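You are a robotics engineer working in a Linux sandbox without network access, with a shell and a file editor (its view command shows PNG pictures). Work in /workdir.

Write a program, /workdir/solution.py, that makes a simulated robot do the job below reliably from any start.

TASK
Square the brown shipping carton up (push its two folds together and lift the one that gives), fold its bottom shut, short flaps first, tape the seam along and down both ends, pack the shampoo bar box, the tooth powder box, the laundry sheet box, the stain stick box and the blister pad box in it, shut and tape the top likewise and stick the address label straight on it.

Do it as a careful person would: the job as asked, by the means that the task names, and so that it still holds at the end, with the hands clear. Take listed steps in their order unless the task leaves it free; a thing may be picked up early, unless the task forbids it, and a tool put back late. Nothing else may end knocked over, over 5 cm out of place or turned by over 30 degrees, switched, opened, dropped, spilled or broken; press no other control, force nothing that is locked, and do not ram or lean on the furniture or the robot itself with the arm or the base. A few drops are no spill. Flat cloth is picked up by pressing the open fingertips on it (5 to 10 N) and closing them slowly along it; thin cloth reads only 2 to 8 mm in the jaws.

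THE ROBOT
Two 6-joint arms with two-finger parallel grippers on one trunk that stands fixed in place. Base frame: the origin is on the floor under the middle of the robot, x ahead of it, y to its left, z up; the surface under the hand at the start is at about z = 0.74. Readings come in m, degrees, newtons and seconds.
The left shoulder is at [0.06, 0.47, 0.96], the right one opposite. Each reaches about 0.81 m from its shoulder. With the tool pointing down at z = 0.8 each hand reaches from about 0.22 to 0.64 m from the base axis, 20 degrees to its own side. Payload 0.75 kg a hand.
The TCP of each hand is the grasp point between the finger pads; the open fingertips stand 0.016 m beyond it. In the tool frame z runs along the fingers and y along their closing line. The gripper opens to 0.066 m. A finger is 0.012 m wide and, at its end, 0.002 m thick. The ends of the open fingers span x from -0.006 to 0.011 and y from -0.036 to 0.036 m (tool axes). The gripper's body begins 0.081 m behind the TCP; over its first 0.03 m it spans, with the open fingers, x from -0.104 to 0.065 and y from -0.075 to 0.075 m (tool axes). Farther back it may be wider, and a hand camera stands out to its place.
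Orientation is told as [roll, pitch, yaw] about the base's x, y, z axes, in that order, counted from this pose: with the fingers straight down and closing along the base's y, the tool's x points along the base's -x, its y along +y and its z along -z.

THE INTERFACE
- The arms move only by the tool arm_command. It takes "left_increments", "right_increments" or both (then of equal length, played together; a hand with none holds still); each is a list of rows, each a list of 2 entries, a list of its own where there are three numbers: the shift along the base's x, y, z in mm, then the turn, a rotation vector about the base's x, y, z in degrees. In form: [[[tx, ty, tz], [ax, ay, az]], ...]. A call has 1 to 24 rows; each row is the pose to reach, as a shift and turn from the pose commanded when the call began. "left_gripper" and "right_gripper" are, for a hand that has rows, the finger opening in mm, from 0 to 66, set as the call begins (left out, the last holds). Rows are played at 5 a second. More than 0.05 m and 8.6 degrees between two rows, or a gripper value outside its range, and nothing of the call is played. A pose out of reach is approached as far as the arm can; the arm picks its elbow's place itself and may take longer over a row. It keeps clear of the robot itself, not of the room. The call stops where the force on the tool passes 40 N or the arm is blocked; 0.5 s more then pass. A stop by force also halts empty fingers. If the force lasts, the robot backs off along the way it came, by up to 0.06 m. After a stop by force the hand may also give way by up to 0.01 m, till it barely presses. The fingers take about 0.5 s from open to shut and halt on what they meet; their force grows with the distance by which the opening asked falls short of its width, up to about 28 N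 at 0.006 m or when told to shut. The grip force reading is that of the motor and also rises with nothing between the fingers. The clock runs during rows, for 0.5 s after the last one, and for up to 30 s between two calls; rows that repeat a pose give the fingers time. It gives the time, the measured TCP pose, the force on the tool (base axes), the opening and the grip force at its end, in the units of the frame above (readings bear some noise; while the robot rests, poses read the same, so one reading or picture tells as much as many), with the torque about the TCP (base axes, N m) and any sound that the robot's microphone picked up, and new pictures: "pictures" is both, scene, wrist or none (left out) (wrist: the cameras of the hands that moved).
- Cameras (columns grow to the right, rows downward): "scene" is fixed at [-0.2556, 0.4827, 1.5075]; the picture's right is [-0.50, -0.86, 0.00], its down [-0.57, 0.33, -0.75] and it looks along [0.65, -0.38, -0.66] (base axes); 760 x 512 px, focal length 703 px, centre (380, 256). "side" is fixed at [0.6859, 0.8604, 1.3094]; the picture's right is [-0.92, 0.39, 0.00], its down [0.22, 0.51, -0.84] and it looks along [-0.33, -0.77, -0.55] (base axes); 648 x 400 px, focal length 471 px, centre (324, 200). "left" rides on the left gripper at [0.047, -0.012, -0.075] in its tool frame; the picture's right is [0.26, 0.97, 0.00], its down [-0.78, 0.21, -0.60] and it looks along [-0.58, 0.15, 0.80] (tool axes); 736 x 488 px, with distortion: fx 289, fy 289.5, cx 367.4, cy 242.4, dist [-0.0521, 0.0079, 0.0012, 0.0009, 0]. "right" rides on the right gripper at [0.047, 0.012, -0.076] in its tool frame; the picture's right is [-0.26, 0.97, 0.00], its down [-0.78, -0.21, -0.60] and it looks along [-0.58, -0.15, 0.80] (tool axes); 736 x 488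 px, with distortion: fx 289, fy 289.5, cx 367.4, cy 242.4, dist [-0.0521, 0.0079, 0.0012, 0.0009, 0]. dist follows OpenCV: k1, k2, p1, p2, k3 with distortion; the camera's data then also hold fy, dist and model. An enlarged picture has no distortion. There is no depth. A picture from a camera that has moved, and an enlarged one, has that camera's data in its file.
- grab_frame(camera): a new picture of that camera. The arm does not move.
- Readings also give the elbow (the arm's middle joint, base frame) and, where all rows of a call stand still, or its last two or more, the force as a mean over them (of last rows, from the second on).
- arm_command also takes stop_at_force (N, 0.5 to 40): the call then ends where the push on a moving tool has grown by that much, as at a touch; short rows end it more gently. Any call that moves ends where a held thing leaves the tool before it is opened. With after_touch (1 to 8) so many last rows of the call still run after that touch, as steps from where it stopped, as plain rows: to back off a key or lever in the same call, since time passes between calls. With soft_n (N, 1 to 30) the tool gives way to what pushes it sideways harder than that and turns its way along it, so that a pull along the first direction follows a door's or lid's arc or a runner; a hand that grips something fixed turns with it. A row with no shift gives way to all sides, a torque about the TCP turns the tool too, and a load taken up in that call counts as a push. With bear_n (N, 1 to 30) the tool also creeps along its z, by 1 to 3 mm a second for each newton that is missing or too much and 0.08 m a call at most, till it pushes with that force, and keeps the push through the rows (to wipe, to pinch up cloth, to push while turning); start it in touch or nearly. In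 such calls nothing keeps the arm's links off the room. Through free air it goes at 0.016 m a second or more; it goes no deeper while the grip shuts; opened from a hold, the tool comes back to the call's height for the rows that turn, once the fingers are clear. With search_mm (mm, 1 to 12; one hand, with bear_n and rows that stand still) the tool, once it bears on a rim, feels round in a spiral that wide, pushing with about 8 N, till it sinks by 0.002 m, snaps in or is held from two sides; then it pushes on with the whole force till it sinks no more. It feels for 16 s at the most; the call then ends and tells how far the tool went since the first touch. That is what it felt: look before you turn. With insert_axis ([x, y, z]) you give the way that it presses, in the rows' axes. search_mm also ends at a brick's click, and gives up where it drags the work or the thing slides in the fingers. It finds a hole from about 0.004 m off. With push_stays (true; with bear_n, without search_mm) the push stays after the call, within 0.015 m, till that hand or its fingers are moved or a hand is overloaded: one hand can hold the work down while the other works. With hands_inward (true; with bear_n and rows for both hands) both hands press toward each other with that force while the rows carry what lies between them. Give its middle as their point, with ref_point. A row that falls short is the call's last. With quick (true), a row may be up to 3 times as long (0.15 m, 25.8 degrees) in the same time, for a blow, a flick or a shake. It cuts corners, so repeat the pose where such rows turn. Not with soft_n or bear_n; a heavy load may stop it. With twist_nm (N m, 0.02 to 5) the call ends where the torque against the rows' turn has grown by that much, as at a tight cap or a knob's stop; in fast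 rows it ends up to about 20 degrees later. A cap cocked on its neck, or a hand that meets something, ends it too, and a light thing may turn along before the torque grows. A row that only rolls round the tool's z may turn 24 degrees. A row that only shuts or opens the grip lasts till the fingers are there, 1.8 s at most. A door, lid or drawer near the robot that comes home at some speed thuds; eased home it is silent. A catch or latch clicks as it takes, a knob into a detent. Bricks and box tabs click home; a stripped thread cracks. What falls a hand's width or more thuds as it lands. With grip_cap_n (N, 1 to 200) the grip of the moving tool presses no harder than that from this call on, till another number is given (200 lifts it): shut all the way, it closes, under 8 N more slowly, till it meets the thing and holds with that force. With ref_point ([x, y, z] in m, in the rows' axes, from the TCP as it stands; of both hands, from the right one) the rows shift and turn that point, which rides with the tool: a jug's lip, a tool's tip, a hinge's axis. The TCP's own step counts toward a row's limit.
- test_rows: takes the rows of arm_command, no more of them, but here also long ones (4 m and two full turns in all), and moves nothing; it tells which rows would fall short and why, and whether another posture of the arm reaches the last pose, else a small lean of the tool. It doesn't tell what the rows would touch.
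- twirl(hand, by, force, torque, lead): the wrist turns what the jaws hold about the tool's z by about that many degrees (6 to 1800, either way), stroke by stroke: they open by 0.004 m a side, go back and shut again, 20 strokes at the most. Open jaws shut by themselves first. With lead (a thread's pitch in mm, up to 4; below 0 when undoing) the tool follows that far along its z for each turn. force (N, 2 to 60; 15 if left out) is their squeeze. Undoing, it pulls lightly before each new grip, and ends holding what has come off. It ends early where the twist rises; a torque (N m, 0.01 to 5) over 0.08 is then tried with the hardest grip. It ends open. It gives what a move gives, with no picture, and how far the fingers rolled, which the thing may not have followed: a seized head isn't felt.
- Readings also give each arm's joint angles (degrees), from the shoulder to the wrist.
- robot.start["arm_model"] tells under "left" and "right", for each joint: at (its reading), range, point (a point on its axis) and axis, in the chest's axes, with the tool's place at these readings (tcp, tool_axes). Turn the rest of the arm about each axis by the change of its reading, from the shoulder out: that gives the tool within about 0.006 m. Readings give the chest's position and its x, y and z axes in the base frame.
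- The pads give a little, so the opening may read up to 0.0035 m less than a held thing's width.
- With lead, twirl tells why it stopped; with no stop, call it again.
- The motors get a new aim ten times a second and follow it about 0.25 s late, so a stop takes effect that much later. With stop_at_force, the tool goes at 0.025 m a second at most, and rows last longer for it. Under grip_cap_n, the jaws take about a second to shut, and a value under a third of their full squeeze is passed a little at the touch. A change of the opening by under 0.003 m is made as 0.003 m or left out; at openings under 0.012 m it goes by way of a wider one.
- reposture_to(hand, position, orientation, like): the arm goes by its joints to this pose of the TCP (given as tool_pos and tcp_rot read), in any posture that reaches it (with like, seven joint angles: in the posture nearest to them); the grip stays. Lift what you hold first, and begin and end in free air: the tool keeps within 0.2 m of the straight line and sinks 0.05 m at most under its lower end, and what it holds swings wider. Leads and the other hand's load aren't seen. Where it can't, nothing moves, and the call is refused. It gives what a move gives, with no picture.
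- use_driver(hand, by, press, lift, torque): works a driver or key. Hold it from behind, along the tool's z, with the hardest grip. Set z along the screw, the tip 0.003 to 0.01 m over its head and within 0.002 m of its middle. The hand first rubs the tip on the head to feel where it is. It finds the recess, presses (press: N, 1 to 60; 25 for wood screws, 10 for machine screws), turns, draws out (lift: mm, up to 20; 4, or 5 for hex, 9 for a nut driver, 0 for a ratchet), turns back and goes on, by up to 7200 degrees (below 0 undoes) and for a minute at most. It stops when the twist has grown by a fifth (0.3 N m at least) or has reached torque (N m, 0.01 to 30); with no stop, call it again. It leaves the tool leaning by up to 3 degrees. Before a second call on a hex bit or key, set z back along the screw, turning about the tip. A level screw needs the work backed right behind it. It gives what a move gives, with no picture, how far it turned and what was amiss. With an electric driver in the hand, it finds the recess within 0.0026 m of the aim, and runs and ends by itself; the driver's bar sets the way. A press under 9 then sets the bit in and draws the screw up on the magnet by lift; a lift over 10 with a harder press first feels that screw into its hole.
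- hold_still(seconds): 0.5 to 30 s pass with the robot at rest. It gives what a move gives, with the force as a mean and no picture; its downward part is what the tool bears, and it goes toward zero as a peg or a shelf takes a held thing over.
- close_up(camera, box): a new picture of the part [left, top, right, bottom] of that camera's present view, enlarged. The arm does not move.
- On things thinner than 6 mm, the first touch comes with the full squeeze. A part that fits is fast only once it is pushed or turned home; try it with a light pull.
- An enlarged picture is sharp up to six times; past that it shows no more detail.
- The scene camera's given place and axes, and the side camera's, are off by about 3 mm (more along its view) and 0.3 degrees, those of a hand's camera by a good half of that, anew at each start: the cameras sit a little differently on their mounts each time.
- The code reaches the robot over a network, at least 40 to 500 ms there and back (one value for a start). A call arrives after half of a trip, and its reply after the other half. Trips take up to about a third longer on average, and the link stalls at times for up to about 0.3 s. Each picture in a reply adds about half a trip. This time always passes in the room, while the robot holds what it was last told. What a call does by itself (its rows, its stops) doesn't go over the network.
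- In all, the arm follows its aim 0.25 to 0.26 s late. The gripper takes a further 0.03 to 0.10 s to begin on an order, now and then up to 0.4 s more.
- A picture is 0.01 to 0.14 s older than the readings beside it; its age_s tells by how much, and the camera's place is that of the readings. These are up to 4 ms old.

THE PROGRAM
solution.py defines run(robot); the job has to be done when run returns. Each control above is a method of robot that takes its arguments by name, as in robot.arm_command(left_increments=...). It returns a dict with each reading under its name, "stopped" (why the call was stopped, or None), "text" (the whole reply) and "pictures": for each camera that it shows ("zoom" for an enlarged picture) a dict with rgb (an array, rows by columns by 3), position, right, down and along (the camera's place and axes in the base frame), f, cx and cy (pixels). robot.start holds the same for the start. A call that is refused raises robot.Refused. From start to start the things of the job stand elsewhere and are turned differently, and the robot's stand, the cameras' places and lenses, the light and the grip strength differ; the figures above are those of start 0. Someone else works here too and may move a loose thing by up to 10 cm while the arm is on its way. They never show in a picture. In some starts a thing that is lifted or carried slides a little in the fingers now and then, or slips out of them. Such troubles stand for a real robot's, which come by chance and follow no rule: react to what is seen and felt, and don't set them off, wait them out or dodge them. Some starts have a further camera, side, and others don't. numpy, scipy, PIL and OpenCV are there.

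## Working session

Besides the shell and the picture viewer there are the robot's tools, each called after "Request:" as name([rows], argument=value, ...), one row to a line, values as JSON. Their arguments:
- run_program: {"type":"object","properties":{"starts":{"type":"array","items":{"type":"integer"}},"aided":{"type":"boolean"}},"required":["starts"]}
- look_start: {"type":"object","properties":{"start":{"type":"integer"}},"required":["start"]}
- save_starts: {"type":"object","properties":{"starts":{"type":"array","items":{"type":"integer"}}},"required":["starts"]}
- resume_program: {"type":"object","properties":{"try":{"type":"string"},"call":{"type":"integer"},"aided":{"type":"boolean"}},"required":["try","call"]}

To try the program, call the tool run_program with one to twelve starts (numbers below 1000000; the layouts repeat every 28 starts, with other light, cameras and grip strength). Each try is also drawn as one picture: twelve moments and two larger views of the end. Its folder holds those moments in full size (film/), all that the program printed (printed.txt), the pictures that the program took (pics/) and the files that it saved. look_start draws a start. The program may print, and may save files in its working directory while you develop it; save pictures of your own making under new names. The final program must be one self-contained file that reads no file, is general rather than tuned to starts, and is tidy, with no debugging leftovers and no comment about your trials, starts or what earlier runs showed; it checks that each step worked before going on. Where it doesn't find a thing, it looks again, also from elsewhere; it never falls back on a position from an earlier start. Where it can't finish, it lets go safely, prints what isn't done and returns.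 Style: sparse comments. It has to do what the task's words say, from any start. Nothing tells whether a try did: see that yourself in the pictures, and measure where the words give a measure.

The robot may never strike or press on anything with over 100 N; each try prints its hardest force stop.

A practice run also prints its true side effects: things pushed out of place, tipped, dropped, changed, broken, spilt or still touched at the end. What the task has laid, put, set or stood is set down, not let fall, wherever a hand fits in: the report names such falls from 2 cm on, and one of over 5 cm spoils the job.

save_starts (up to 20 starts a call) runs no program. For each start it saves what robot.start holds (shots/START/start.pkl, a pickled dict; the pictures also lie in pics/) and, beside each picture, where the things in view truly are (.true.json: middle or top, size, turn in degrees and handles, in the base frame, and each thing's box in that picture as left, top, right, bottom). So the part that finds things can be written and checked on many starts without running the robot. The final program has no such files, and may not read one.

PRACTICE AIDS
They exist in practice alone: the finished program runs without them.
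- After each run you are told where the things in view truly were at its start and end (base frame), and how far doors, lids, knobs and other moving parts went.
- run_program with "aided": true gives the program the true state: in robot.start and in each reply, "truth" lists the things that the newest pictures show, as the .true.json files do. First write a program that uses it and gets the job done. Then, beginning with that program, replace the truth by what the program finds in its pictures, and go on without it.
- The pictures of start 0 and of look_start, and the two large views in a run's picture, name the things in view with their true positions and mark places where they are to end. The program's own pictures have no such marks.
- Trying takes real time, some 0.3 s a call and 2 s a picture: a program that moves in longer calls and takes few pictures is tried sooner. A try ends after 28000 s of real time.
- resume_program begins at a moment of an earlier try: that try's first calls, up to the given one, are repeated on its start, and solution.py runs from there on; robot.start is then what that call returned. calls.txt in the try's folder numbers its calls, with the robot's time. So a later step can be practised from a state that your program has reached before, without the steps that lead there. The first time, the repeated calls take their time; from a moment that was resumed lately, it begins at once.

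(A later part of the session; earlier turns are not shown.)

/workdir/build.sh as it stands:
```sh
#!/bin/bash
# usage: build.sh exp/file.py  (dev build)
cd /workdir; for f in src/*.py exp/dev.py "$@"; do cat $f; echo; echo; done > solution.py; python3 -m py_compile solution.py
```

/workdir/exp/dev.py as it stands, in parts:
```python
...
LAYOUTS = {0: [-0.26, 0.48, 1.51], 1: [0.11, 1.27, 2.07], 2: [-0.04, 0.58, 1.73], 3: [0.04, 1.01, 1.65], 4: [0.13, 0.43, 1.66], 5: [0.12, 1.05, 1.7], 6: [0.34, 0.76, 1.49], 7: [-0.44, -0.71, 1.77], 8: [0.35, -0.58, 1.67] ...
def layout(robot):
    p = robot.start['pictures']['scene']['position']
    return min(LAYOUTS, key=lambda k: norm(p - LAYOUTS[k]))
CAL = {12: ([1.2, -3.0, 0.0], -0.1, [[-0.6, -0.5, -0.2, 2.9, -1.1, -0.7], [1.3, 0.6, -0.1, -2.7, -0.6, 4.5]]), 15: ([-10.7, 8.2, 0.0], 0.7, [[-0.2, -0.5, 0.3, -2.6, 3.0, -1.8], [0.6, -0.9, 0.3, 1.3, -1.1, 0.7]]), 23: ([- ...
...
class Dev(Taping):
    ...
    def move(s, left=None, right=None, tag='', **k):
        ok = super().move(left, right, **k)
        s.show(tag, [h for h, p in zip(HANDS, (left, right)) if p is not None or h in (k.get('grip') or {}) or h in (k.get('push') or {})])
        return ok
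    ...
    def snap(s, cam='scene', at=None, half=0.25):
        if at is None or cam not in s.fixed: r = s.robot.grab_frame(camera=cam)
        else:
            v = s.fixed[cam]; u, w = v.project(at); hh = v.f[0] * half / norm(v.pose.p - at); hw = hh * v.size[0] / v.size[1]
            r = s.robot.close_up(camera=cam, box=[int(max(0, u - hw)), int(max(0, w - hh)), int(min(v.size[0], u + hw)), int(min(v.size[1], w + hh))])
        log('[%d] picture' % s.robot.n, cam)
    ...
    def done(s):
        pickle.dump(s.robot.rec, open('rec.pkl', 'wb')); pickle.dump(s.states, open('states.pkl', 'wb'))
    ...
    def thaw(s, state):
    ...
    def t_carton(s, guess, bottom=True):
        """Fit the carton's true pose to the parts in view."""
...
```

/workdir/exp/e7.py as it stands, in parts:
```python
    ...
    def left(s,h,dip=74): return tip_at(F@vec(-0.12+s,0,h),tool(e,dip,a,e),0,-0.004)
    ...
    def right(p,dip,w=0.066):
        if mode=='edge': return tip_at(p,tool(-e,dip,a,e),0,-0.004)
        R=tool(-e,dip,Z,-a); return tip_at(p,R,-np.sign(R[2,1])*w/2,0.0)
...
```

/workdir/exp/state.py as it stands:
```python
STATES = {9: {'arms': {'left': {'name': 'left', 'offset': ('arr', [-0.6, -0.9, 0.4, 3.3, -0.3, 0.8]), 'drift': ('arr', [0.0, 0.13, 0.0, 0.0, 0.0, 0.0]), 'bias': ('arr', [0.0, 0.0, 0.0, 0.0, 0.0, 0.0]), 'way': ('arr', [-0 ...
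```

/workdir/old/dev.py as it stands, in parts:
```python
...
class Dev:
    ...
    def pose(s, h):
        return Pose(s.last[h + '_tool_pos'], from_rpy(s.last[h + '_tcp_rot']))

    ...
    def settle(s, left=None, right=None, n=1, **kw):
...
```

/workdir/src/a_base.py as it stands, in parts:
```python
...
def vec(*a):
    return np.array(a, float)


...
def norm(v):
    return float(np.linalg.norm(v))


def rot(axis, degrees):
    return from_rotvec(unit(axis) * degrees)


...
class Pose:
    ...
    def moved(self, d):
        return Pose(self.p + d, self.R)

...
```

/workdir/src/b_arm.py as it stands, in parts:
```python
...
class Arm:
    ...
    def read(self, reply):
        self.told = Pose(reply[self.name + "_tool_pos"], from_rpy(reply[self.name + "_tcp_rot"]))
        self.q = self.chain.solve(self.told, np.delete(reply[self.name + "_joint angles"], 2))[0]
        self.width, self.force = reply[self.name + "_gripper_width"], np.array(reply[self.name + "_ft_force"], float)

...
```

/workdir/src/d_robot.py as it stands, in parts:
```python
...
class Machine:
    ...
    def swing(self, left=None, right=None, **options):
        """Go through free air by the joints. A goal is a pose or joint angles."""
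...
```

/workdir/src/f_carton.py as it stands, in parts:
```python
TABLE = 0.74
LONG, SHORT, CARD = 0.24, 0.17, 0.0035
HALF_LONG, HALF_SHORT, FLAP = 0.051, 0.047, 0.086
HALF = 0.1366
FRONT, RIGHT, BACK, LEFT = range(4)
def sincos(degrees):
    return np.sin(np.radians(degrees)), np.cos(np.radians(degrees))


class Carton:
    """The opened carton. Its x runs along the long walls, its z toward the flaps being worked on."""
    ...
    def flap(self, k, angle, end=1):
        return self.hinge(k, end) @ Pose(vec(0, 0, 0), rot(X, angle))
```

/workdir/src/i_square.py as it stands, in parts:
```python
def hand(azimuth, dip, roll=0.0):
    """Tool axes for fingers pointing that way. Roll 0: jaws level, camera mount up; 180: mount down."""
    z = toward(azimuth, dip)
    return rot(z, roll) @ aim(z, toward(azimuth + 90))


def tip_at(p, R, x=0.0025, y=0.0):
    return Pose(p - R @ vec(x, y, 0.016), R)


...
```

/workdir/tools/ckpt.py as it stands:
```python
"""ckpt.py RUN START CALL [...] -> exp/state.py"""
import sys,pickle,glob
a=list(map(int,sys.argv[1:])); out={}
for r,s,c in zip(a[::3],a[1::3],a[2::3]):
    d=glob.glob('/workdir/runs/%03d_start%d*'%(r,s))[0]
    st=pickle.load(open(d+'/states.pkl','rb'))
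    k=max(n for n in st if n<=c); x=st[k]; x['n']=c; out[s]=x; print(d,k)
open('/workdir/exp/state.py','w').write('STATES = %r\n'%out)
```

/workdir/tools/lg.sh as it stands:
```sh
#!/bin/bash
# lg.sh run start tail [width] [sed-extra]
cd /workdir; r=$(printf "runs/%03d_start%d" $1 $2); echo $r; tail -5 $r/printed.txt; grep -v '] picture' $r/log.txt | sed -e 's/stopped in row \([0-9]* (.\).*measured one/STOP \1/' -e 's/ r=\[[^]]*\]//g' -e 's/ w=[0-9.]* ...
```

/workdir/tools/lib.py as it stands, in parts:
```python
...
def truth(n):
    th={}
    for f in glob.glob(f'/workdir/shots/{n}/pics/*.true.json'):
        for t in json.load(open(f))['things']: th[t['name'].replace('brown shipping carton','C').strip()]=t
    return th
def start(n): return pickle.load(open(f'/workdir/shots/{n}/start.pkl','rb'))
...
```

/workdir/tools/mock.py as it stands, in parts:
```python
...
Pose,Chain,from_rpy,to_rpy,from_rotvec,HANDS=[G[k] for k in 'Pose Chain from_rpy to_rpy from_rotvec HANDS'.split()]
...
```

View /workdir/view/m.png

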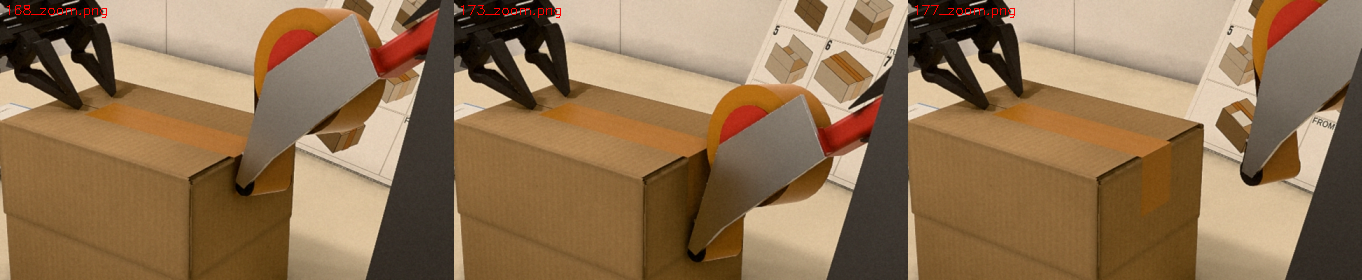

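```bash
cd /workdir && grep -c snap runs/037_start9/log.txt; for r in 23 24 25 26; do tools/lg.sh $r 9 100 230 's/ d=\[[^]]*\]//g' | sed -n '/carton .*z \[ *-*0\. /,$p' | head -20; done
```

```text
1
carton [408.0, -46.0, 876.6] yaw 124.0 z [0. 0. 1.] th 69.9 parts 0 res 0.0 bbf=-10.2 fbf=1.0 ltf=-0.9 lw=69.9 rtf=1.1 C=[492, -25, 876]/124/90
[39] t=76.4 | l [411 36 1058] F=[1 0 1] | r [390 -133 1059] F=[-6 -6 -3] # bbf=-10.2 fbf=1.0 ftf=0.9 ltf=-0.9 lw=69.9 rtf=1.1 C=[492 -25 876]/124/90
[40] t=77.7 | l [411 36 1009] F=[11 -13 3] | r [391 -135 1009] F=[0 0 2] # bbf=-10.2 fbf=1.0 ftf=0.9 ltf=-0.9 lw=69.9 rtf=1.1 C=[492 -25 876]/124/90
[41] spread 80 t=79.5 | l [415 72 1011] F=[10 -11 3] | r [383 -169 1010] F=[7 7 2] # bbf=-10.2 btf=0.6 fbf=0.9 ftf=0.9 lbf=-3.4 ltf=-0.9 lw=76.7 rbf=-0.7 rtf=1.1 C=[490 -13 877]/121/90
[42] spread 90 t=80.9 | l [416 84 1011] F=[-1 0 -4] | r [381 -181 1010] F=[5 6 2] # bbf=-10.2 btf=1.1 fbf=0.5 ftf=0.9 lbf=-4.2 ltf=-0.9 lw=85.3 rbf=-1.9 rtf=1.1 C=[486 -6 876]/118/90
[43] spread 100 t=82.2 | l [419 94 1012] F=[8 -10 4] | r [379 -194 1008] F=[8 6 2] # bbf=-10.7 btf=1.1 ftf=0.9 lbf=-1.5 ltf=-0.9 lw=88.6 rbf=-2.8 rtf=1.1 C=[488 1 877]/117/90
[44] let go t=84.0 | l [416 61 1009] F=[-8 9 -4] | r [386 -160 1010] F=[-5 -5 -2] # bbf=-10.7 btf=1.1 ftf=0.9 ltf=-0.9 lw=73.3 rbf=-1.4 rtf=1.1 C=[494 5 876]/121/90
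[45] t=85.3 | l [416 61 1058] F=[-9 10 -5] | r [385 -159 1059] F=[0 1 -3] # bbf=-10.7 btf=1.1 ftf=0.9 ltf=-0.9 lw=73.3 rbf=-1.4 rtf=1.1 C=[494 5 876]/121/90
carton [404.4, -48.6, 876.6] yaw 124.0 z [0. 0. 1.] th 73.3 parts 0 res 0.0 bbf=-10.7 btf=1.1 ftf=0.9 ltf=-0.9 lw=73.3 rbf=-1.4 rtf=1.1 C=[494, 5, 876]/121/90
x of flap -0.9578224948433991
[46] t=86.9 | l [311 80 1057] F=[4 -6 2] | r [481 -183 1057] F=[-8 -3 -2] # bbf=-10.7 btf=1.1 ftf=0.9 ltf=-0.9 lw=73.3 rbf=-1.4 rtf=1.1 C=[494 5 876]/121/90
[47] t=88.2 | l [308 73 1013] F=[0 -3 16] | r [481 -183 997] F=[1 0 4] # bbf=-10.7 ftf=0.9 ltf=-0.9 lw=74.4 rbf=13.9 rtf=1.1 C=[490 13 883]/119/91
[48] short 15 t=89.9 | l [320 42 1005] F=[-4 5 5] | r [471 -148 997] F=[-7 -4 -1] # bbf=-10.7 ftf=0.9 ltf=-0.9 lw=74.5 rbf=31.1 rtf=1.1 C=[493 9 879]/119/90
[49] short 45 t=91.3 | l [330 16 987] F=[-4 8 3] | r [468 -125 985] F=[-7 -7 -2] # bbf=-14.8 btf=-1.0 ftf=0.9 lbf=3.7 ltf=-0.9 lw=74.8 rbf=48.8 rtf=1.1 C=[494 29 876]/126/90
[50] short 90 t=93.2 | l [339 -6 949] F=[-3 5 6] | r [464 -105 951] F=[2 -4 12] # bbf=-28.1 btf=-2.8 ftf=0.9 lbf=1.5 ltf=-0.9 lw=75.5 rbf=65.2 rtf=1.1 C=[480 73 877]/136/90
[51] short 115 t=94.7 | l [341 -1 921] F=[-2 6 3] | r [466 -108 923] F=[-4 -6 6] # bbf=-53.0 btf=-6.3 ftf=0.9 lbf=1.4 ltf=-0.9 lw=80.1 rbf=75.2 rtf=1.1 C=[453 122 877]/147/90
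[52] short 135 t=95.9 | l [336 10 901] F=[2 -3 5] | r [466 -115 904] F=[-6 -5 4] # bbf=-65.3 btf=-3.9 ftf=0.9 lbf=1.4 ltf=-0.9 lw=87.2 rbf=85.0 rtf=1.1 C=[419 145 878]/152/91
[54] back t=98.7 | l [330 13 981] F=[5 -9 0] | r [462 -117 979] F=[9 7 -1] # bbf=-31.8 ftf=0.9 lbf=1.4 ltf=-0.9 lw=82.2 rbf=42.8 rtf=1.1 C=[433 133 876]/150/90
[55] t=100.1 | l [331 14 1061] F=[0 -1 -4] | r [462 -117 1060] F=[2 2 -4] # bbf=-31.8 ftf=0.9 lbf=1.4 ltf=-0.9 lw=82.2 rbf=42.8 rtf=1.1 C=[433 133 876]/150/90
carton [400.8, -51.2, 876.6] yaw 124.0 z [0. 0. 1.] th 82.2 parts 0 res 0.0 bbf=-31.8 ftf=0.9 lbf=1.4 ltf=-0.9 lw=82.2 rbf=42.8 rtf=1.1 C=[433, 133, 876]/150/90
carton [407.8, -45.9, 876.2] yaw 123.6 z [ 0. -0. 1.] th 69.9 parts 10 res 0.7 bbf=-10.2 fbf=1.0 lw=69.9 rtf=1.1 C=[492, -25, 876]/124/90
[43] t=77.7 | l [289 89 1061] F=[5 -6 1] | r [509 -185 1061] F=[-8 -3 -2] # bbf=-10.2 fbf=1.0 ltf=-0.9 lw=69.9 rtf=1.1 C=[492 -25 876]/124/90
[44] t=78.9 | l [290 77 1000] F=[1 -1 3] | r [508 -177 1001] F=[0 0 2] # bbf=-10.2 fbf=1.0 ltf=-0.9 lw=69.9 rtf=1.1 C=[492 -25 876]/124/90
[45] touch t=80.6 | l [296 59 1001] F=[-2 7 -2] | r [504 -158 1001] F=[-7 -5 -1] # bbf=-10.2 fbf=1.0 ltf=-0.9 lw=69.9 rtf=1.1 C=[492 -19 876]/127/90
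[46] square t=82.0 | l [310 58 1001] F=[-5 6 -3] | r [491 -160 999] F=[10 4 1] # bbf=-10.2 fbf=1.0 ltf=-0.9 lw=69.9 rbf=0.8 rtf=1.1 C=[490 -15 876]/130/90
[47] short 10 t=83.1 | l [315 48 1001] F=[-4 8 -2] | r [486 -150 1001] F=[-6 -5 -2] # bbf=-10.2 fbf=1.0 lbf=2.0 ltf=-0.9 lw=67.7 rbf=2.2 rtf=1.1 C=[464 -11 876]/145/90
[48] short 25 t=84.4 | l [323 32 998] F=[-3 8 0] | r [480 -135 1000] F=[-6 -6 -1] # bbf=-10.2 lbf=4.1 ltf=-0.9 lw=55.8 rbf=2.9 rtf=1.1 C=[447 -20 876]/158/90
[49] short 45 t=85.9 | l [330 12 988] F=[-5 8 0] | r [471 -116 989] F=[-6 -6 -2] # bbf=-10.2 fbf=-1.6 lbf=3.8 ltf=-0.9 lw=37.8 rbf=2.0 rtf=1.1 C=[460 -18 876]/170/90
[50] short 70 t=87.3 | l [339 -5 968] F=[-6 9 2] | r [466 -102 966] F=[-4 -4 6] # bbf=-10.5 fbf=-1.3 lbf=2.4 ltf=-0.9 lw=27.4 rbf=2.3 rtf=1.1 C=[471 -13 876]/180/90
[51] short 90 t=88.8 | l [344 -8 944] F=[0 2 3] | r [466 -94 963] F=[-3 -7 20] # bbf=-16.1 fbf=-1.3 lbf=1.4 ltf=-0.9 lw=20.5 rbf=2.2 rtf=1.1 C=[476 -13 876]/-179/91
[52] short 115 t=90.3 | l [345 -10 938] F=[0 0 17] | r [465 -97 921] F=[-7 -8 6] # bbf=-59.5 btf=-10.0 fbf=-1.3 lbf=1.4 ltf=-0.9 lw=3.5 rbf=1.8 rtf=1.1 C=[478 -6 876]/-174/92
[53] short 135 t=91.5 | l [345 -9 938] F=[6 -9 33] | r [467 -105 899] F=[-8 -8 4] # bbf=-75.0 btf=-10.0 fbf=-1.3 ftf=1.9 lbf=1.4 ltf=-0.9 lw=3.1 rbf=2.1 rtf=1.1 C=[478 -4 876]/-173/92
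[55] back t=94.2 | l [333 10 981] F=[5 -10 0] | r [466 -110 981] F=[1 3 -6] # bbf=-32.4 btf=-10.0 fbf=-1.3 ftf=1.9 lbf=1.3 ltf=-0.9 lw=30.9 rbf=1.5 rtf=1.1 C=[462 9 902]/-179/95
[56] t=95.8 | l [335 10 1062] F=[1 0 -6] | r [466 -111 1064] F=[-1 -2 -4] # bbf=-30.8 btf=-10.0 fbf=-1.3 ftf=1.9 lbf=1.3 ltf=-0.9 lw=31.4 rbf=1.5 rtf=1.1 C=[464 7 983]/180/94
carton [391.8, -39.4, 982.8] yaw 179.9 z [ 0.04 -0.07 1. ] th 31.5 parts 10 res 0.6 bbf=-30.8 btf=-10.0 fbf=-1.3 ftf=1.9 lbf=1.3 ltf=-0.9 lw=31.5 rbf=1.5 rtf=1.1 C=[464, 7, 983]/180/94
carton [389.9, -21.9, 876.1] yaw -91.7 z [ 0. -0. 1.] th 73.3 parts 10 res 0.7 bbf=0.9 fbf=0.6 lw=73.3 C=[307, 5, 876]/-92/90
[40] t=66.7 | l [317 138 1065] F=[0 0 -5] | r [453 -189 1069] F=[8 5 3] # bbf=0.9 fbf=0.6 lw=73.3 C=[307 5 876]/-92/90
[41] t=68.0 | l [320 134 1005] F=[2 -2 4] | r [450 -183 1010] F=[0 0 3] # bbf=0.9 fbf=0.6 lw=73.3 C=[307 5 876]/-92/90
[42] square t=70.8 | l [339 99 1004] F=[-5 9 -2] | r [437 -150 1010] F=[-6 -7 -2] # bbf=2.4 fbf=3.1 lbf=2.0 lw=84.7 rbf=2.0 C=[308 -5 876]/-96/90
[43] fork 12 t=72.0 | l [339 87 1004] F=[-6 9 -2] | r [439 -140 1010] F=[-6 -7 -2] # bbf=2.3 fbf=2.8 lbf=1.6 lw=101.7 rbf=1.5 C=[307 -31 876]/-96/90
[44] fork 30 t=73.5 | l [336 69 1000] F=[-6 9 -1] | r [442 -120 1008] F=[-6 -7 -1] # bbf=0.9 lbf=1.7 lw=122.8 rbf=2.7 C=[332 -41 876]/-105/90
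[45] fork 60 t=75.2 | l [344 50 987] F=[-4 10 3] | r [455 -104 1004] F=[-6 -12 12] # bbf=-5.1 fbf=-4.9 lbf=9.3 lw=131.9 rbf=9.2 C=[345 -52 876]/-103/90
[47] t=77.3 | l [326 93 1005] F=[5 -6 0] | r [445 -143 1008] F=[8 6 0] # fbf=-1.4 ftf=-1.3 lbf=1.9 lw=104.7 rbf=1.4 C=[325 -14 877]/-105/90
[48] t=78.6 | l [321 101 1064] F=[0 -2 -3] | r [449 -153 1069] F=[2 2 -4] # fbf=-1.4 ftf=-1.3 lbf=1.5 lw=94.2 rbf=1.4 C=[325 -8 876]/-102/90
carton [411.1, -19.4, 876.1] yaw -102.0 z [-0. 0. 1.] th 94.2 parts 10 res 0.7 fbf=-1.4 ftf=-1.3 lbf=1.5 lw=94.2 rbf=1.4 C=[325, -8, 876]/-102/90
[52] t=86.3 | l [428 106 1045] F=[1 -2 2] | r [381 -151 1047] F=[6 4 1] # fbf=-1.4 ftf=-1.3 lbf=1.5 lw=94.2 rbf=1.4 C=[325 -8 876]/-102/90
[53] t=87.5 | l [429 109 998] F=[1 -1 4] | r [384 -145 1018] F=[2 1 18] # fbf=-1.4 ftf=-1.3 lbf=3.3 lw=94.2 rbf=10.7 C=[327 -8 877]/-102/90
[54] short 55 t=89.4 | l [440 76 977] F=[-6 11 0] | r [393 -111 975] F=[-5 -8 2] # bbf=-0.9 fbf=-1.4 ftf=-1.3 lbf=20.3 lw=86.9 rbf=59.1 C=[329 -9 876]/-105/90
[55] short 90 t=91.0 | l [431 52 946] F=[4 2 7] | r [392 -93 941] F=[1 -3 5] # bbf=-1.5 fbf=-1.4 ftf=-1.3 lbf=80.6 lw=87.7 rbf=89.2 C=[325 -8 876]/-105/90
[56] short 30 t=93.0 | l [424 82 990] F=[8 -7 0] | r [383 -126 990] F=[7 6 -1] # bbf=-1.5 fbf=-1.4 ftf=-1.3 lbf=39.4 lw=87.0 rbf=44.6 C=[319 -13 876]/-104/90
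[58] short 90 t=99.8 | l [422 46 943] F=[-1 0 6] | r [392 -92 942] F=[1 -1 4] # bbf=-1.5 fbf=-1.4 ftf=-1.3 lbf=85.9 lw=87.8 rbf=88.9 C=[322 -7 876]/-104/90
[59] short 30 t=101.8 | l [423 83 990] F=[8 -7 -1] | r [383 -125 990] F=[7 5 0] # bbf=-1.5 fbf=-1.4 ftf=-1.3 lbf=48.8 lw=87.7 rbf=51.0 C=[321 -6 876]/-104/90
[60] short 135 t=104.9 | l [422 51 913] F=[-2 -4 14] | r [386 -100 902] F=[0 3 9] # bbf=-1.5 fbf=-1.4 ftf=-1.3 lbf=123.1 lw=87.8 rbf=123.7 C=[322 -3 876]/-105/90
[62] short 50 t=107.6 | l [423 64 979] F=[8 -8 -1] | r [385 -107 977] F=[7 4 -2] # bbf=-1.5 fbf=-1.4 ftf=-1.3 lbf=66.6 lw=87.7 rbf=66.0 C=[321 -3 876]/-104/90
[63] t=109.1 | l [422 65 1059] F=[1 -1 -5] | r [387 -109 1058] F=[2 1 -4] # bbf=-1.5 fbf=-1.4 ftf=-1.3 lbf=66.6 lw=87.7 rbf=66.0 C=[321 -3 876]/-104/90
carton [404.8, -27.7, 875.8] yaw -104.2 z [-0. -0. 1.] th 87.7 parts 10 res 1.5 bbf=-1.5 fbf=-1.4 ftf=-1.3 lbf=66.6 lw=87.7 rbf=66.0 C=[321, -3, 876]/-104/90
[68] t=112.5 | l [283 14 1058] F=[5 -8 2] | r [513 -73 1059] F=[-11 -7 -4] # bbf=-1.5 fbf=-1.4 ftf=-1.3 lbf=66.6 lw=87.7 rbf=66.0 C=[321 -3 876]/-104/90
[69] t=113.8 | l [288 13 1008] F=[1 0 3] | r [507 -72 1008] F=[12 8 1] # bbf=-1.5 fbf=-1.4 ftf=-1.3 lbf=66.6 lw=87.7 rbf=66.0 C=[321 -3 876]/-104/90
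[70] long 12 t=115.6 | l [316 -1 1009] F=[-10 10 -2] | r [484 -76 1012] F=[14 5 1] # bbf=5.7 fbf=5.7 ftf=0.6 lbf=66.6 lw=89.9 rbf=66.0 C=[319 -8 876]/-108/90
[71] long 25 t=116.9 | l [318 -10 1009] F=[-14 13 2] | r [485 -86 1012] F=[18 2 3] # bbf=5.8 fbf=5.8 lbf=66.6 lw=89.9 rbf=66.0 C=[322 -18 876]/-108/90
[72] long 40 t=118.4 | l [323 -22 1010] F=[-20 17 9] | r [488 -98 1012] F=[23 0 6] # bbf=5.9 fbf=6.0 ftf=-1.9 lbf=66.6 lw=89.9 rbf=66.1 C=[326 -29 876]/-108/90
[73] long 60 t=119.8 STOP 4 (r | l [327 -30 1009] F=[1 -2 1] | r [492 -109 1014] F=[-6 -5 -1] # bbf=4.6 fbf=5.5 ftf=-1.6 lbf=66.6 lw=89.9 rbf=65.9 C=[331 -37 876]/-109/90
[75] back t=122.5 STOP 10 (r | l [330 -30 1009] F=[-1 1 0] | r [493 -108 1016] F=[5 2 2] # bbf=5.1 fbf=5.6 ftf=-1.6 lbf=66.6 lw=89.9 rbf=66.0 C=[334 -38 876]/-109/90
```

```bash
cd /workdir && for r in 27 28 29; do tools/lg.sh $r 9 100 200 's/ d=\[[^]]*\]//g;s/ F=\[[^]]*\]//g' | head -22; done
```

```text
runs/027_start9
carton [404.8, -27.7, 875.8] yaw -104.2 z [-0. -0. 1.] th 87.7 parts 10 res 1.5 bbf=-1.5 fbf=-1.4 ftf=-1.3 lbf=66.6 lw=87.7 rbf=66.0 C=[321, -3, 876]/-104/90
[68] t=112.3 | l [421 57 1031] | r [379 -118 1030] # bbf=-1.5 fbf=-1.4 ftf=-1.3 lbf=66.6 lw=87.7 rbf=66.0 C=[321 -3 876]/-104/90
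[69] short 130 t=115.4 | l [418 47 910] | r [382 -109 909] # bbf=-1.5 fbf=-1.4 ftf=-1.3 lbf=120.7 lw=87.9 rbf=120.4 C=[322 -4 876]/-105/90
[70] short 150 t=116.6 | l [413 46 911] | r [375 -111 912] # bbf=-1.5 fbf=-1.4 ftf=-1.3 lbf=119.6 lw=87.4 rbf=118.7 C=[317 -3 876]/-105/90
[71] short 55 t=119.2 | l [423 58 971] | r [380 -117 970] # bbf=-1.5 fbf=-1.4 ftf=-1.3 lbf=69.3 lw=87.7 rbf=68.6 C=[320 -4 876]/-105/90
[72] short 145 t=121.6 | l [415 46 911] | r [379 -112 912] # bbf=-1.5 fbf=-1.4 ftf=-1.3 lbf=119.8 lw=87.4 rbf=118.8 C=[320 -3 876]/-105/90
[74] short 55 t=149.8 | l [422 57 973] | r [380 -118 968] # bbf=-1.5 fbf=-1.4 ftf=-1.3 lbf=71.0 lw=87.7 rbf=69.9 C=[320 -4 876]/-105/90
[75] t=151.2 | l [402 63 972] | r [379 -119 1061] # bbf=-1.5 fbf=-1.4 ftf=-1.3 lbf=71.0 lw=87.7 rbf=69.9 C=[320 -4 876]/-105/90
[76] t=152.7 | r [453 -130 1048] # bbf=-1.5 fbf=-1.4 ftf=-1.3 lbf=71.0 lw=87.7 rbf=69.9 C=[320 -4 876]/-105/90
[77] down t=155.2 | l [409 53 948] | r [456 -128 935] # bbf=-1.5 fbf=1.9 ftf=-1.3 lbf=79.5 lw=88.1 rbf=91.4 C=[322 -6 876]/-105/90
[78] narrow t=157.0 | r [465 -130 933] # bbf=-0.9 fbf=0.6 ftf=-1.3 lbf=100.4 lw=89.2 rbf=93.1 C=[315 -9 876]/-105/90
[79] twist 20 t=159.4 | r [461 -131 935] # bbf=5.4 ftf=-1.3 lbf=101.3 lw=89.5 rbf=92.0 C=[316 -10 876]/-105/90
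[80] twist 40 t=161.8 | r [457 -131 942] # bbf=21.6 fbf=-0.6 ftf=-1.3 lbf=108.1 lw=92.1 rbf=96.7 C=[317 -13 878]/-107/89
[81] twist 60 t=164.1 | r [455 -129 949] # bbf=42.2 fbf=-0.5 ftf=-1.3 lbf=115.4 lw=92.2 rbf=96.8 C=[332 -5 884]/-110/89
[84] t=167.7 | l [287 13 1010] # bbf=41.6 btf=3.3 fbf=-0.5 ftf=-1.3 lbf=88.7 lw=92.2 rbf=96.8 rtf=-2.9 C=[333 -5 884]/-110/89
[85] front 40 t=170.1 | l [346 -11 999] # bbf=42.0 btf=6.4 fbf=11.1 ftf=-1.3 lbf=88.7 lw=92.2 rbf=96.0 rtf=-1.2 C=[353 0 890]/-116/90
[86] front 90 t=172.4 | l [366 -25 950] # bbf=42.8 btf=16.0 fbf=13.5 ftf=-6.1 lbf=88.7 lw=92.2 rbf=95.3 rtf=-1.2 C=[390 -9 886]/-124/91
[87] front 115 t=174.4 | l [377 -18 929] # bbf=42.3 btf=16.8 fbf=7.2 ftf=-6.3 lbf=88.7 lw=92.2 rbf=89.2 rtf=-1.2 C=[402 -10 876]/-128/91
[89] t=176.1 | l [376 -15 935] # bbf=42.9 btf=16.8 fbf=7.3 ftf=-1.3 lbf=88.5 lw=91.7 rbf=89.2 rtf=-1.2 C=[400 -6 880]/-128/92
[90] t=177.1 | r [478 -154 953] # bbf=38.9 btf=13.6 fbf=6.2 ftf=-1.3 lbf=88.6 lw=91.7 rbf=89.5 rtf=-1.2 C=[404 -4 877]/-129/91
[91] out t=179.2 | r [402 -201 964] # bbf=44.9 btf=13.6 fbf=0.5 lbf=84.7 lw=87.7 rbf=88.8 rtf=-1.2 C=[379 -41 876]/-141/87
runs/028_start9
carton [404.8, -27.7, 875.8] yaw -104.2 z [-0. -0. 1.] th 87.7 parts 10 res 1.5 bbf=-1.5 fbf=-1.4 ftf=-1.3 lbf=66.6 lw=87.7 rbf=66.0 C=[321, -3, 876]/-104/90
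[68] t=112.5 | l [494 26 1049] | r [307 -86 1047] # bbf=-1.5 fbf=-1.4 ftf=0.7 lbf=66.6 lw=87.7 rbf=66.0 C=[321 -3 876]/-104/90
[69] down t=115.0 | l [495 25 934] | r [306 -83 931] # bbf=-1.5 fbf=-1.4 ftf=0.7 lbf=92.5 lw=87.8 rbf=95.0 C=[321 -3 876]/-104/90
[70] narrow t=116.8 | l [504 24 933] | r [298 -83 932] # bbf=-0.9 fbf=-1.1 ftf=1.0 lbf=91.8 lw=87.7 rbf=93.2 C=[320 -3 876]/-103/90
[71] twist 20 t=119.3 | l [503 24 937] | r [301 -84 935] # bbf=6.3 fbf=5.9 ftf=0.8 lbf=89.8 lw=87.7 rbf=92.6 C=[321 -4 876]/-103/90
[72] twist 45 t=121.9 | l [497 29 946] | r [315 -88 946] # bbf=27.9 fbf=27.7 ftf=-1.5 lbf=91.3 lw=87.7 rbf=95.3 C=[324 -8 876]/-100/90
[74] twist 60 t=124.3 | l [475 34 952] | r [322 -100 952] # bbf=39.6 fbf=38.5 ftf=-1.5 lbf=91.3 lw=87.7 rbf=94.5 C=[317 -19 877]/-95/90
[75] twist 75 t=126.4 | l [455 40 956] | r [328 -107 956] # bbf=48.1 fbf=43.8 ftf=-1.5 lbf=101.0 lw=87.7 rbf=122.4 C=[310 -27 876]/-91/90
[76] twist 90 t=127.5 STOP 3 (r | l [450 40 956] | r [338 -112 953] # bbf=50.8 fbf=48.4 ftf=-1.5 lbf=128.0 lw=87.1 rbf=129.0 C=[313 -33 877]/-88/90
[78] back t=131.6 | l [470 61 983] | r [325 -119 983] # bbf=24.5 fbf=21.6 ftf=-1.5 lbf=88.1 lw=91.9 rbf=88.0 C=[314 -27 889]/-92/91
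[79] out t=133.5 | l [480 113 992] | r [319 -170 990] # bbf=23.3 fbf=21.6 ftf=-1.5 lbf=83.6 lw=89.9 rbf=83.9 C=[317 -12 876]/-96/90
[80] t=134.9 | l [480 115 1072] | r [320 -171 1070] # bbf=23.3 fbf=21.6 ftf=-1.5 lbf=83.6 lw=89.9 rbf=83.9 C=[317 -12 876]/-96/90
carton [403.6, -21.7, 875.7] yaw -96.2 z [0. 0. 1.] th 89.9 parts 10 res 1.6 bbf=23.3 fbf=21.6 ftf=-1.5 lbf=83.6 lw=89.9 rbf=83.9 C=[317, -12, 876]/-96/90
runs/029_start9
carton [403.6, -21.7, 875.7] yaw -96.2 z [0. 0. 1.] th 89.9 parts 10 res 1.6 bbf=23.3 fbf=21.6 ftf=-1.5 lbf=83.6 lw=89.9 rbf=83.9 C=[317, -12, 876]/-96/90
[88] t=139.9 | l [307 251 1064] | r [425 -23 1072] # bbf=23.3 fbf=21.6 ftf=-1.5 lbf=83.6 lw=89.9 rbf=83.9 C=[317 -12 876]/-96/90
[89] t=141.7 | r [452 -26 1006] # bbf=23.3 fbf=21.6 ftf=-1.5 lbf=83.6 lw=89.9 rbf=83.9 C=[317 -12 876]/-96/90
[90] t=143.4 | r [453 -26 1005] # bbf=23.1 fbf=21.6 ftf=-1.5 lbf=83.5 lw=89.8 rbf=83.9 C=[315 -12 876]/-96/90
[91] turn t=146.9 | r [414 19 1009] # bbf=21.0 fbf=21.6 ftf=-1.5 lbf=83.5 lw=89.9 rbf=83.3 C=[350 -102 877]/-30/89
[92] t=148.3 | r [413 19 1011] # bbf=20.9 fbf=21.6 ftf=-1.5 lbf=83.5 lw=89.9 rbf=83.3 C=[352 -101 876]/-30/90
[93] t=149.8 | r [399 -4 1075] # bbf=20.9 fbf=21.6 ftf=-1.5 lbf=83.5 lw=89.9 rbf=83.3 C=[352 -101 876]/-30/90
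carton [395.3, -25.6, 875.6] yaw -30.2 z [-0. -0. 1.] th 89.9 parts 10 res 1.4 bbf=20.9 fbf=21.6 ftf=-1.5 lbf=83.5 lw=89.9 rbf=83.3 C=[352, -101, 876]/-30/90
[96] t=153.9 | l [437 47 1092] | r [339 -101 1089] # bbf=20.9 fbf=21.6 ftf=1.3 lbf=83.5 lw=89.9 rbf=83.3 C=[352 -101 876]/-30/90
[97] t=155.2 | l [433 42 1026] | r [344 -94 1027] # bbf=20.9 fbf=21.6 ftf=1.3 lbf=83.5 lw=89.9 rbf=83.3 C=[352 -101 876]/-30/90
[98] long 40 t=157.2 | l [435 27 1019] | r [362 -68 1020] # bbf=24.6 btf=2.3 fbf=25.0 ftf=1.3 lbf=83.9 lw=89.9 rbf=83.9 C=[358 -90 876]/-33/90
[99] long 70 t=159.1 | l [419 2 989] | r [375 -46 991] # bbf=50.9 fbf=56.2 ftf=1.3 lbf=87.7 lw=90.0 rbf=87.8 C=[352 -97 876]/-33/90
[100] long 100 t=161.0 | l [420 -1 955] | r [377 -40 955] # bbf=81.5 fbf=84.4 ftf=1.3 lbf=89.4 lw=90.0 rbf=89.4 C=[352 -97 876]/-33/90
[102] back t=163.7 | l [419 18 1017] | r [356 -70 1016] # bbf=41.1 fbf=42.2 ftf=1.7 lbf=86.6 lw=90.0 rbf=86.7 C=[349 -97 876]/-33/90
[103] t=164.9 | l [419 20 1067] | r [356 -71 1067] # bbf=41.1 fbf=42.2 ftf=1.7 lbf=86.6 lw=90.0 rbf=86.7 C=[349 -97 876]/-33/90
carton [396.2, -24.3, 875.6] yaw -32.9 z [0. 0. 1.] th 90.0 parts 10 res 1.4 bbf=41.1 fbf=42.2 ftf=1.7 lbf=86.6 lw=90.0 rbf=86.7 C=[349, -97, 876]/-33/90
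[106] t=168.3 | l [335 14 1048] | r [393 -294 1013] # bbf=41.1 fbf=42.2 ftf=1.7 lbf=86.6 lw=90.0 rbf=86.7 C=[349 -97 876]/-33/90
[108] hold t=171.2 | l [333 10 969] # bbf=69.8 fbf=66.3 ftf=1.7 lbf=88.6 lw=89.9 rbf=88.6 C=[350 -96 876]/-33/90
[109] hold t=172.7 | l [333 10 967] # bbf=75.1 fbf=72.2 ftf=1.7 lbf=88.9 lw=89.9 rbf=88.9 C=[349 -95 877]/-33/90
{'name': 'red tape gun', 'centre': [0.574, -0.251, 0.769], 'size': [0.307, 0.125, 0.058], 'yaw': 8.0, 'tilt': 0, 'foot_top_z': [0.74, 0.798], 'handles': [[0.484, -0.28, 0.769]]}
[110] reposture t=175.3 | r [502 -283 903] # bbf=75.6 fbf=72.9 ftf=1.7 lbf=88.9 lw=89.8 rbf=88.9 C=[348 -95 877]/-33/90
```

```bash
cd /workdir && python tools/ckpt.py 35 9 35 35 22 35 && cat > src/j_fold.py <<'EOF'
ENDS = ((LEFT, FRONT, 0), (RIGHT, BACK, 180))


def behind_short_flaps(carton, angle, across=0.0, out=0.0, up=0.0):
    return [tip_at(carton.flap(short, angle) @ vec(across, CARD + out + 0.003 * sincos(angle)[1], 0.062) + up * Z,
                   hand(carton.yaw + turn, np.interp(angle, [60, 130], [50, 62]))) for short, _, turn in ENDS]


def on_short_flaps(carton, angle, across=-0.047, out=0.0, up=0.0):
    """Both hands astride opposite corners: one finger on the short flap, the other outside the long flap."""
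    return [tip_at(carton.flap(short, angle) @ vec(across, CARD + 0.002 + out, 0.045) + up * Z, hand(carton.yaw + turn, 45, -40), y=0.033)
            for short, _, turn in ENDS]


def on_long_flaps(carton, angle, radius, along, roll, jaws):
    return [tip_at(carton.flap(long, angle) @ vec(along, CARD + 0.003, radius), hand(carton.yaw + turn, 45, roll), y=-jaws / 2)
            for _, long, turn in ENDS]


def astride_seam(carton, along, up=0.0):
    return tip_at(carton.pose @ vec(along, 0, HALF_LONG + CARD + up), hand(carton.yaw, 48), 0.0075)


class Folding(Squaring):
    def both(self, poses, **options):
        return self.move(*zip(*poses), **options)

    def fold_short(self, tube):
        for arm in self.arms.values():
            arm.point = vec(0.0025, 0, 0.016)
        squared = lambda angle: Carton(tube.pose, np.interp(angle, [5, 45], [tube.corner, 88]))
        at = lambda angle, **where: behind_short_flaps(squared(angle), angle, np.interp(angle, [20, 70], [-0.012, 0]), **where)
        self.swing(*at(0, out=0.022, up=0.06), grip={"left": 0, "right": 0})
        self.move(*at(0, out=0.018), speed=0.08)
        self.settle(self.left, self.right, within=0.002, tries=1)
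        self.both([at(0), at(12)], speed=0.04, tag='short 12')
        self.both([at(20), at(30)], speed=0.04, tag='short 30')
        self.both([at(45), at(60)], speed=0.05, tag='short 60')
        self.both([at(angle) for angle in (80, 100, 120, 135)], speed=0.06, rest=8, tag='short 135')
        self.both([at(110), at(70), at(70, up=0.07)], speed=0.1, tag='off')

    def fold_long(self, carton):
        """Hold the short flaps down and fold the long ones over them. The left hand stays on the seam."""
        self.move(*on_short_flaps(carton, 66, up=0.08), grip={"left": 66, "right": 66})
        self.settle(self.left, self.right, within=0.002, tries=1)
        self.both([on_short_flaps(carton, angle) for angle in (66, 80, 97)], speed=0.06, tag='short 97')
        self.both([on_long_flaps(carton, *key, 0.066) for key in ((8, 0.026, 0.048, -45), (20, 0.033, 0.047, -55))], speed=0.03, turn=20, tag='long 20')
        self.both([on_long_flaps(carton, *key, 0.066) for key in ((30, 0.037, 0.046, -58), (42, 0.046, 0.045, -55))], speed=0.03, turn=20, tag='long 42')
        self.both([on_long_flaps(carton, 42, *key, 0.044) for key in ((0.06, 0.047, -48), (0.07, 0.05, -25), (0.07, 0.052, 0), (0.07, 0.055, 35))],
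                  grip={"left": 44, "right": 44}, speed=0.05, tag='out')
        self.both([on_long_flaps(carton, *key, 0.044) for key in ((60, 0.067, 0.06, 38), (75, 0.065, 0.065, 30), (90, 0.063, 0.07, 15))], speed=0.05, tag='long 90')
        self.left.point = vec(0.0075, 0, 0.016)
        self.move(astride_seam(carton, -0.078), speed=0.04, tag='astride')
        self.move(right=self.right.goal.moved(0.06 * Z + 0.04 * carton.pose.R[:, 0]), push={"left": -14 * Z}, tag='hold')
EOF
cat > exp/e23.py <<'EOF'
def run(robot):
    d=Dev(robot); L,Rt=d.left,d.right
    try:
        n=layout(robot) if 'scene' in robot.start['pictures'] else min(LAYOUTS,key=lambda k:norm(d.fixed['scene'].pose.p-LAYOUTS[k]))
        d.err=(vec(*CAL[n][0])/1000,0)
        if not d.mock: d.thaw(STATES[n])
        c=d.t_carton(Carton(Pose([0.39,0,TABLE+HALF],rot(Z,-90)),73))
        d.fold_short(c); c=d.t_carton(Carton(c.pose,88))
        if not d.mock and min(d.truth['C %s bottom flap'%k]['now'] for k in('left','right'))<50: return
        d.fold_long(c); d.snap('scene',c.pose.p,0.2); d.t_carton(c)
    finally: d.done()
EOF
sed -i 's/^def layout(robot):/def layout0(robot):/' exp/dev.py && cat >> exp/dev.py <<'EOF'
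def layout(robot):
    p = robot.start['pictures']['scene']['position']
    return min(LAYOUTS, key=lambda k: norm(np.array(p) - LAYOUTS[k]))
EOF
python - <<'EOF'
import re
s=open('/workdir/exp/dev.py').read()
s=re.sub(r"def layout0\(robot\):\n.*\n.*\n","",s)
open('/workdir/exp/dev.py','w').write(s)
EOF
./build.sh exp/state.py exp/e23.py && python tools/mock.py 9
```

```text
/workdir/runs/035_start9 35
/workdir/runs/035_start22 35
start 9 calls 18 t 36
```

Request:
resume_program(try="035_start9", call=35, aided=true)

```text
start 9: the program ran to its end; ended at 80 s after 14 calls; force stops 1, the hardest at 44 N; side effects: wj carton back bottom is still touched; wj carton front bottom is still touched; wj carton left bottom is still touched; wj carton right bottom is still touched; picture: runs/038_start9/film.png
truly, at the start (base frame, m): brown shipping carton middle [0.447, 0.091, 0.742], turned -94.0 degrees; shampoo bar box middle [0.374, 0.376, 0.757], turned -178.0 degrees; brown shipping carton inside top [0.402, 0.095, 0.828], turned -94.0 degrees; tooth powder box middle [0.51, 0.356, 0.758], turned -23.0 degrees; laundry sheet box middle [0.598, 0.466, 0.755], turned 5.0 degrees; stain stick box middle [0.545, 0.561, 0.756], turned -170.0 degrees; blister pad box middle [0.732, 0.308, 0.753], turned -6.0 degrees; address label middle [0.538, -0.456, 0.815], turned -97.0 degrees; brown shipping carton back bottom flap middle [0.34, -0.071, 0.752], turned to 0.0 degrees (shut 90.0, open 0.0); brown shipping carton right bottom flap middle [0.341, -0.106, 0.745], turned to -0.0 degrees (shut 90.0, open 0.0); brown shipping carton front bottom flap middle [0.353, 0.098, 0.742], turned to 0.0 degrees (shut 90.0, open 0.0); brown shipping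 carton back wall middle [0.434, -0.078, 0.752], turned to 178.0 degrees (shut 90.0, open 0.0); brown shipping carton left bottom flap middle [0.36, 0.133, 0.749], turned to 0.0 degrees (shut 90.0, open 0.0); brown shipping carton left wall middle [0.449, 0.126, 0.749], turned to 2.0 degrees (shut 90.0, open 0.0); brown shipping carton back top flap middle [0.527, -0.085, 0.752], turned to 0.0 degrees (shut 90.0, open 0.0); brown shipping carton front top flap middle [0.54, 0.084, 0.742], turned to 0.0 degrees (shut 90.0, open 0.0)
truly, at the end (base frame, m): brown shipping carton middle [0.308, 0.024, 0.941], turned -44.0 degrees; shampoo bar box middle [0.374, 0.376, 0.757], turned -178.0 degrees; brown shipping carton inside top [0.369, 0.085, 0.986], turned -44.0 degrees; tooth powder box middle [0.51, 0.356, 0.758], turned -23.0 degrees; laundry sheet box middle [0.598, 0.466, 0.755], turned 5.0 degrees; stain stick box middle [0.545, 0.561, 0.756], turned -170.0 degrees; blister pad box middle [0.732, 0.308, 0.753], turned -6.0 degrees; address label middle [0.538, -0.456, 0.815], turned -97.0 degrees; brown shipping carton left bottom flap middle [0.306, 0.085, 1.031], turned to 1.5 degrees (shut 90.0, open 0.0); brown shipping carton right bottom flap middle [0.478, -0.083, 1.028], turned to 1.4 degrees (shut 90.0, open 0.0); brown shipping carton back bottom flap middle [0.476, -0.019, 1.033], turned to -1.2 degrees (shut 90.0, open 0.0); brown shipping carton front bottom flap middle [0.308, 0.022, 1.034], turned to -1.2 degrees (shut 90.0, open 0.0); brown shipping carton left wall middle [0.306, 0.088, 0.942], turned to 28.7 degrees (shut 90.0, open 0.0); brown shipping carton right wall middle [0.478, -0.082, 0.939], turned to 28.7 degrees (shut 90.0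, open 0.0); brown shipping carton back wall middle [0.475, -0.018, 0.939], turned to 151.3 degrees (shut 90.0, open 0.0); brown shipping carton left top flap middle [0.306, 0.089, 0.852], turned to 0.0 degrees (shut 90.0, open 0.0)
truly, parts that move: brown shipping carton back bottom flap turns from 90 (shut) to 0 (open) degrees: 0 at the start, -8.1 to 0 on the way, -1.2 at the end; brown shipping carton right bottom flap turns from 90 (shut) to 0 (open) degrees: -0 at the start, -0 to 2.4 on the way, 1.4 at the end; brown shipping carton front bottom flap turns from 90 (shut) to 0 (open) degrees: 0 at the start, -1.3 to 0.4 on the way, -1.2 at the end; brown shipping carton back wall turns from 90 (shut) to 0 (open) degrees: 178 at the start, 45 to 178 on the way, 151.3 at the end; brown shipping carton left bottom flap turns from 90 (shut) to 0 (open) degrees: 0 at the start, 0 to 2.4 on the way, 1.5 at the end; brown shipping carton left wall turns from 90 (shut) to 0 (open) degrees: 2 at the start, 2 to 135 on the way, 28.7 at the end; brown shipping carton back top flap turns from 90 (shut) to 0 (open) degrees: 0 at the start, 0 to 0.1 on the way, 0.1 at the end; brown shipping carton front top flap turns from 90 (shut) to 0 (open) degrees: 0 at the start, 0 to 0 on the way, 0 at the end
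```

```bash
cd /workdir && tools/lg.sh 38 9 70 260
```

```text
runs/038_start9
carton [390.2, -0.9, 876.1] yaw -89.7 z [-0. -0. 1.] th 73.4 parts 10 res 0.7 lw=73.4 C=[307, 23, 876]/-90/90
[41] t=68.1 | l [382 156 1060] d=[-1.0 0.9 1.1] F=[6 -3 -1] | r [390 -161 1059] d=[-0.9 1.7 -0.1] F=[7 6 1] # lw=73.4 C=[307 23 876]/-90/90
[42] t=69.8 | l [381 152 1000] d=[-0.2 0.2 1.1] F=[0 0 4] | r [391 -158 999] d=[-0.3 0.9 0.5] F=[0 0 4] # lw=73.4 C=[307 23 876]/-90/90
[43] short 12 t=71.4 | l [374 123 999] d=[1.2 1.7 -0.3] F=[-5 5 -1] | r [401 -129 1000] d=[0.8 -0.2 1.4] F=[-6 -5 0] # lbf=2.2 lw=66.9 rbf=2.2 C=[307 1 876]/-67/90
[44] short 30 t=72.9 | l [375 102 994] d=[1.3 1.3 -0.1] F=[-6 6 -1] | r [402 -109 994] d=[1.8 -0.9 0.4] F=[-6 -6 -1] # lbf=2.3 lw=48.3 rbf=2.4 C=[307 0 876]/-49/90
[45] short 60 t=74.6 | l [383 74 976] d=[1.3 0.3 3.9] F=[-6 8 3] | r [397 -85 976] d=[5.7 -4.1 4.1] F=[0 -2 4] # bbf=-1.2 fbf=-0.6 lbf=2.4 lw=33.8 rbf=2.0 C=[308 6 876]/-40/90
[46] short 135 t=77.1 STOP 10 (l | l [390 62 940] d=[-0.0 -0.0 -0.0] F=[-1 1 2] | r [400 -69 940] d=[-0.0 -0.0 -0.0] F=[-5 -4 0] # bbf=-1.3 fbf=-1.3 lbf=1.5 lw=22.4 rbf=1.5 C=[318 30 876]/-43/90
[47] off t=79.5 | l [385 71 1028] d=[0.9 3.7 -5.2] F=[1 0 -5] | r [391 -76 1029] d=[2.2 -1.5 -3.6] F=[2 1 -4] # bbf=-1.2 fbf=-1.2 lbf=1.5 lw=28.6 rbf=1.4 C=[308 24 942]/-44/89
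carton [391.6, 2.9, 940.0] yaw -43.9 z [ 0.01 -0.02 1. ] th 28.7 parts 10 res 0.5 bbf=-1.2 fbf=-1.2 lbf=1.5 lw=28.7 rbf=1.4 C=[308, 24, 941]/-44/90
```

```bash
cd /workdir && python - <<'EOF'
s=open('src/j_fold.py').read()
s=s.replace('''                   hand(carton.yaw + turn, np.interp(angle, [60, 130], [50, 62]))) for short, _, turn in ENDS]''','''                   hand(carton.yaw + carton.corner - 90 + turn, 62, 90), y=-0.016) for short, _, turn in ENDS]''')
s=s.replace('grip={"left": 0, "right": 0})\n        self.move(*at(0, out=0.018), speed=0.08)','grip={"left": 32, "right": 32})\n        self.move(*at(0, out=0.016), speed=0.08)')
s=s.replace('at(0, out=0.022, up=0.06)','at(0, out=0.016, up=0.06)').replace('[-0.012, 0]','[-0.004, 0]')
s=s.replace("        self.both([at(45), at(60)]","        if not self.mock and self.theta < 55: return\n        self.both([at(45), at(60)]")
open('src/j_fold.py','w').write(s)
EOF
./build.sh exp/state.py exp/e23.py && python tools/mock.py 9
```

```text
start 9 calls 19 t 41
```

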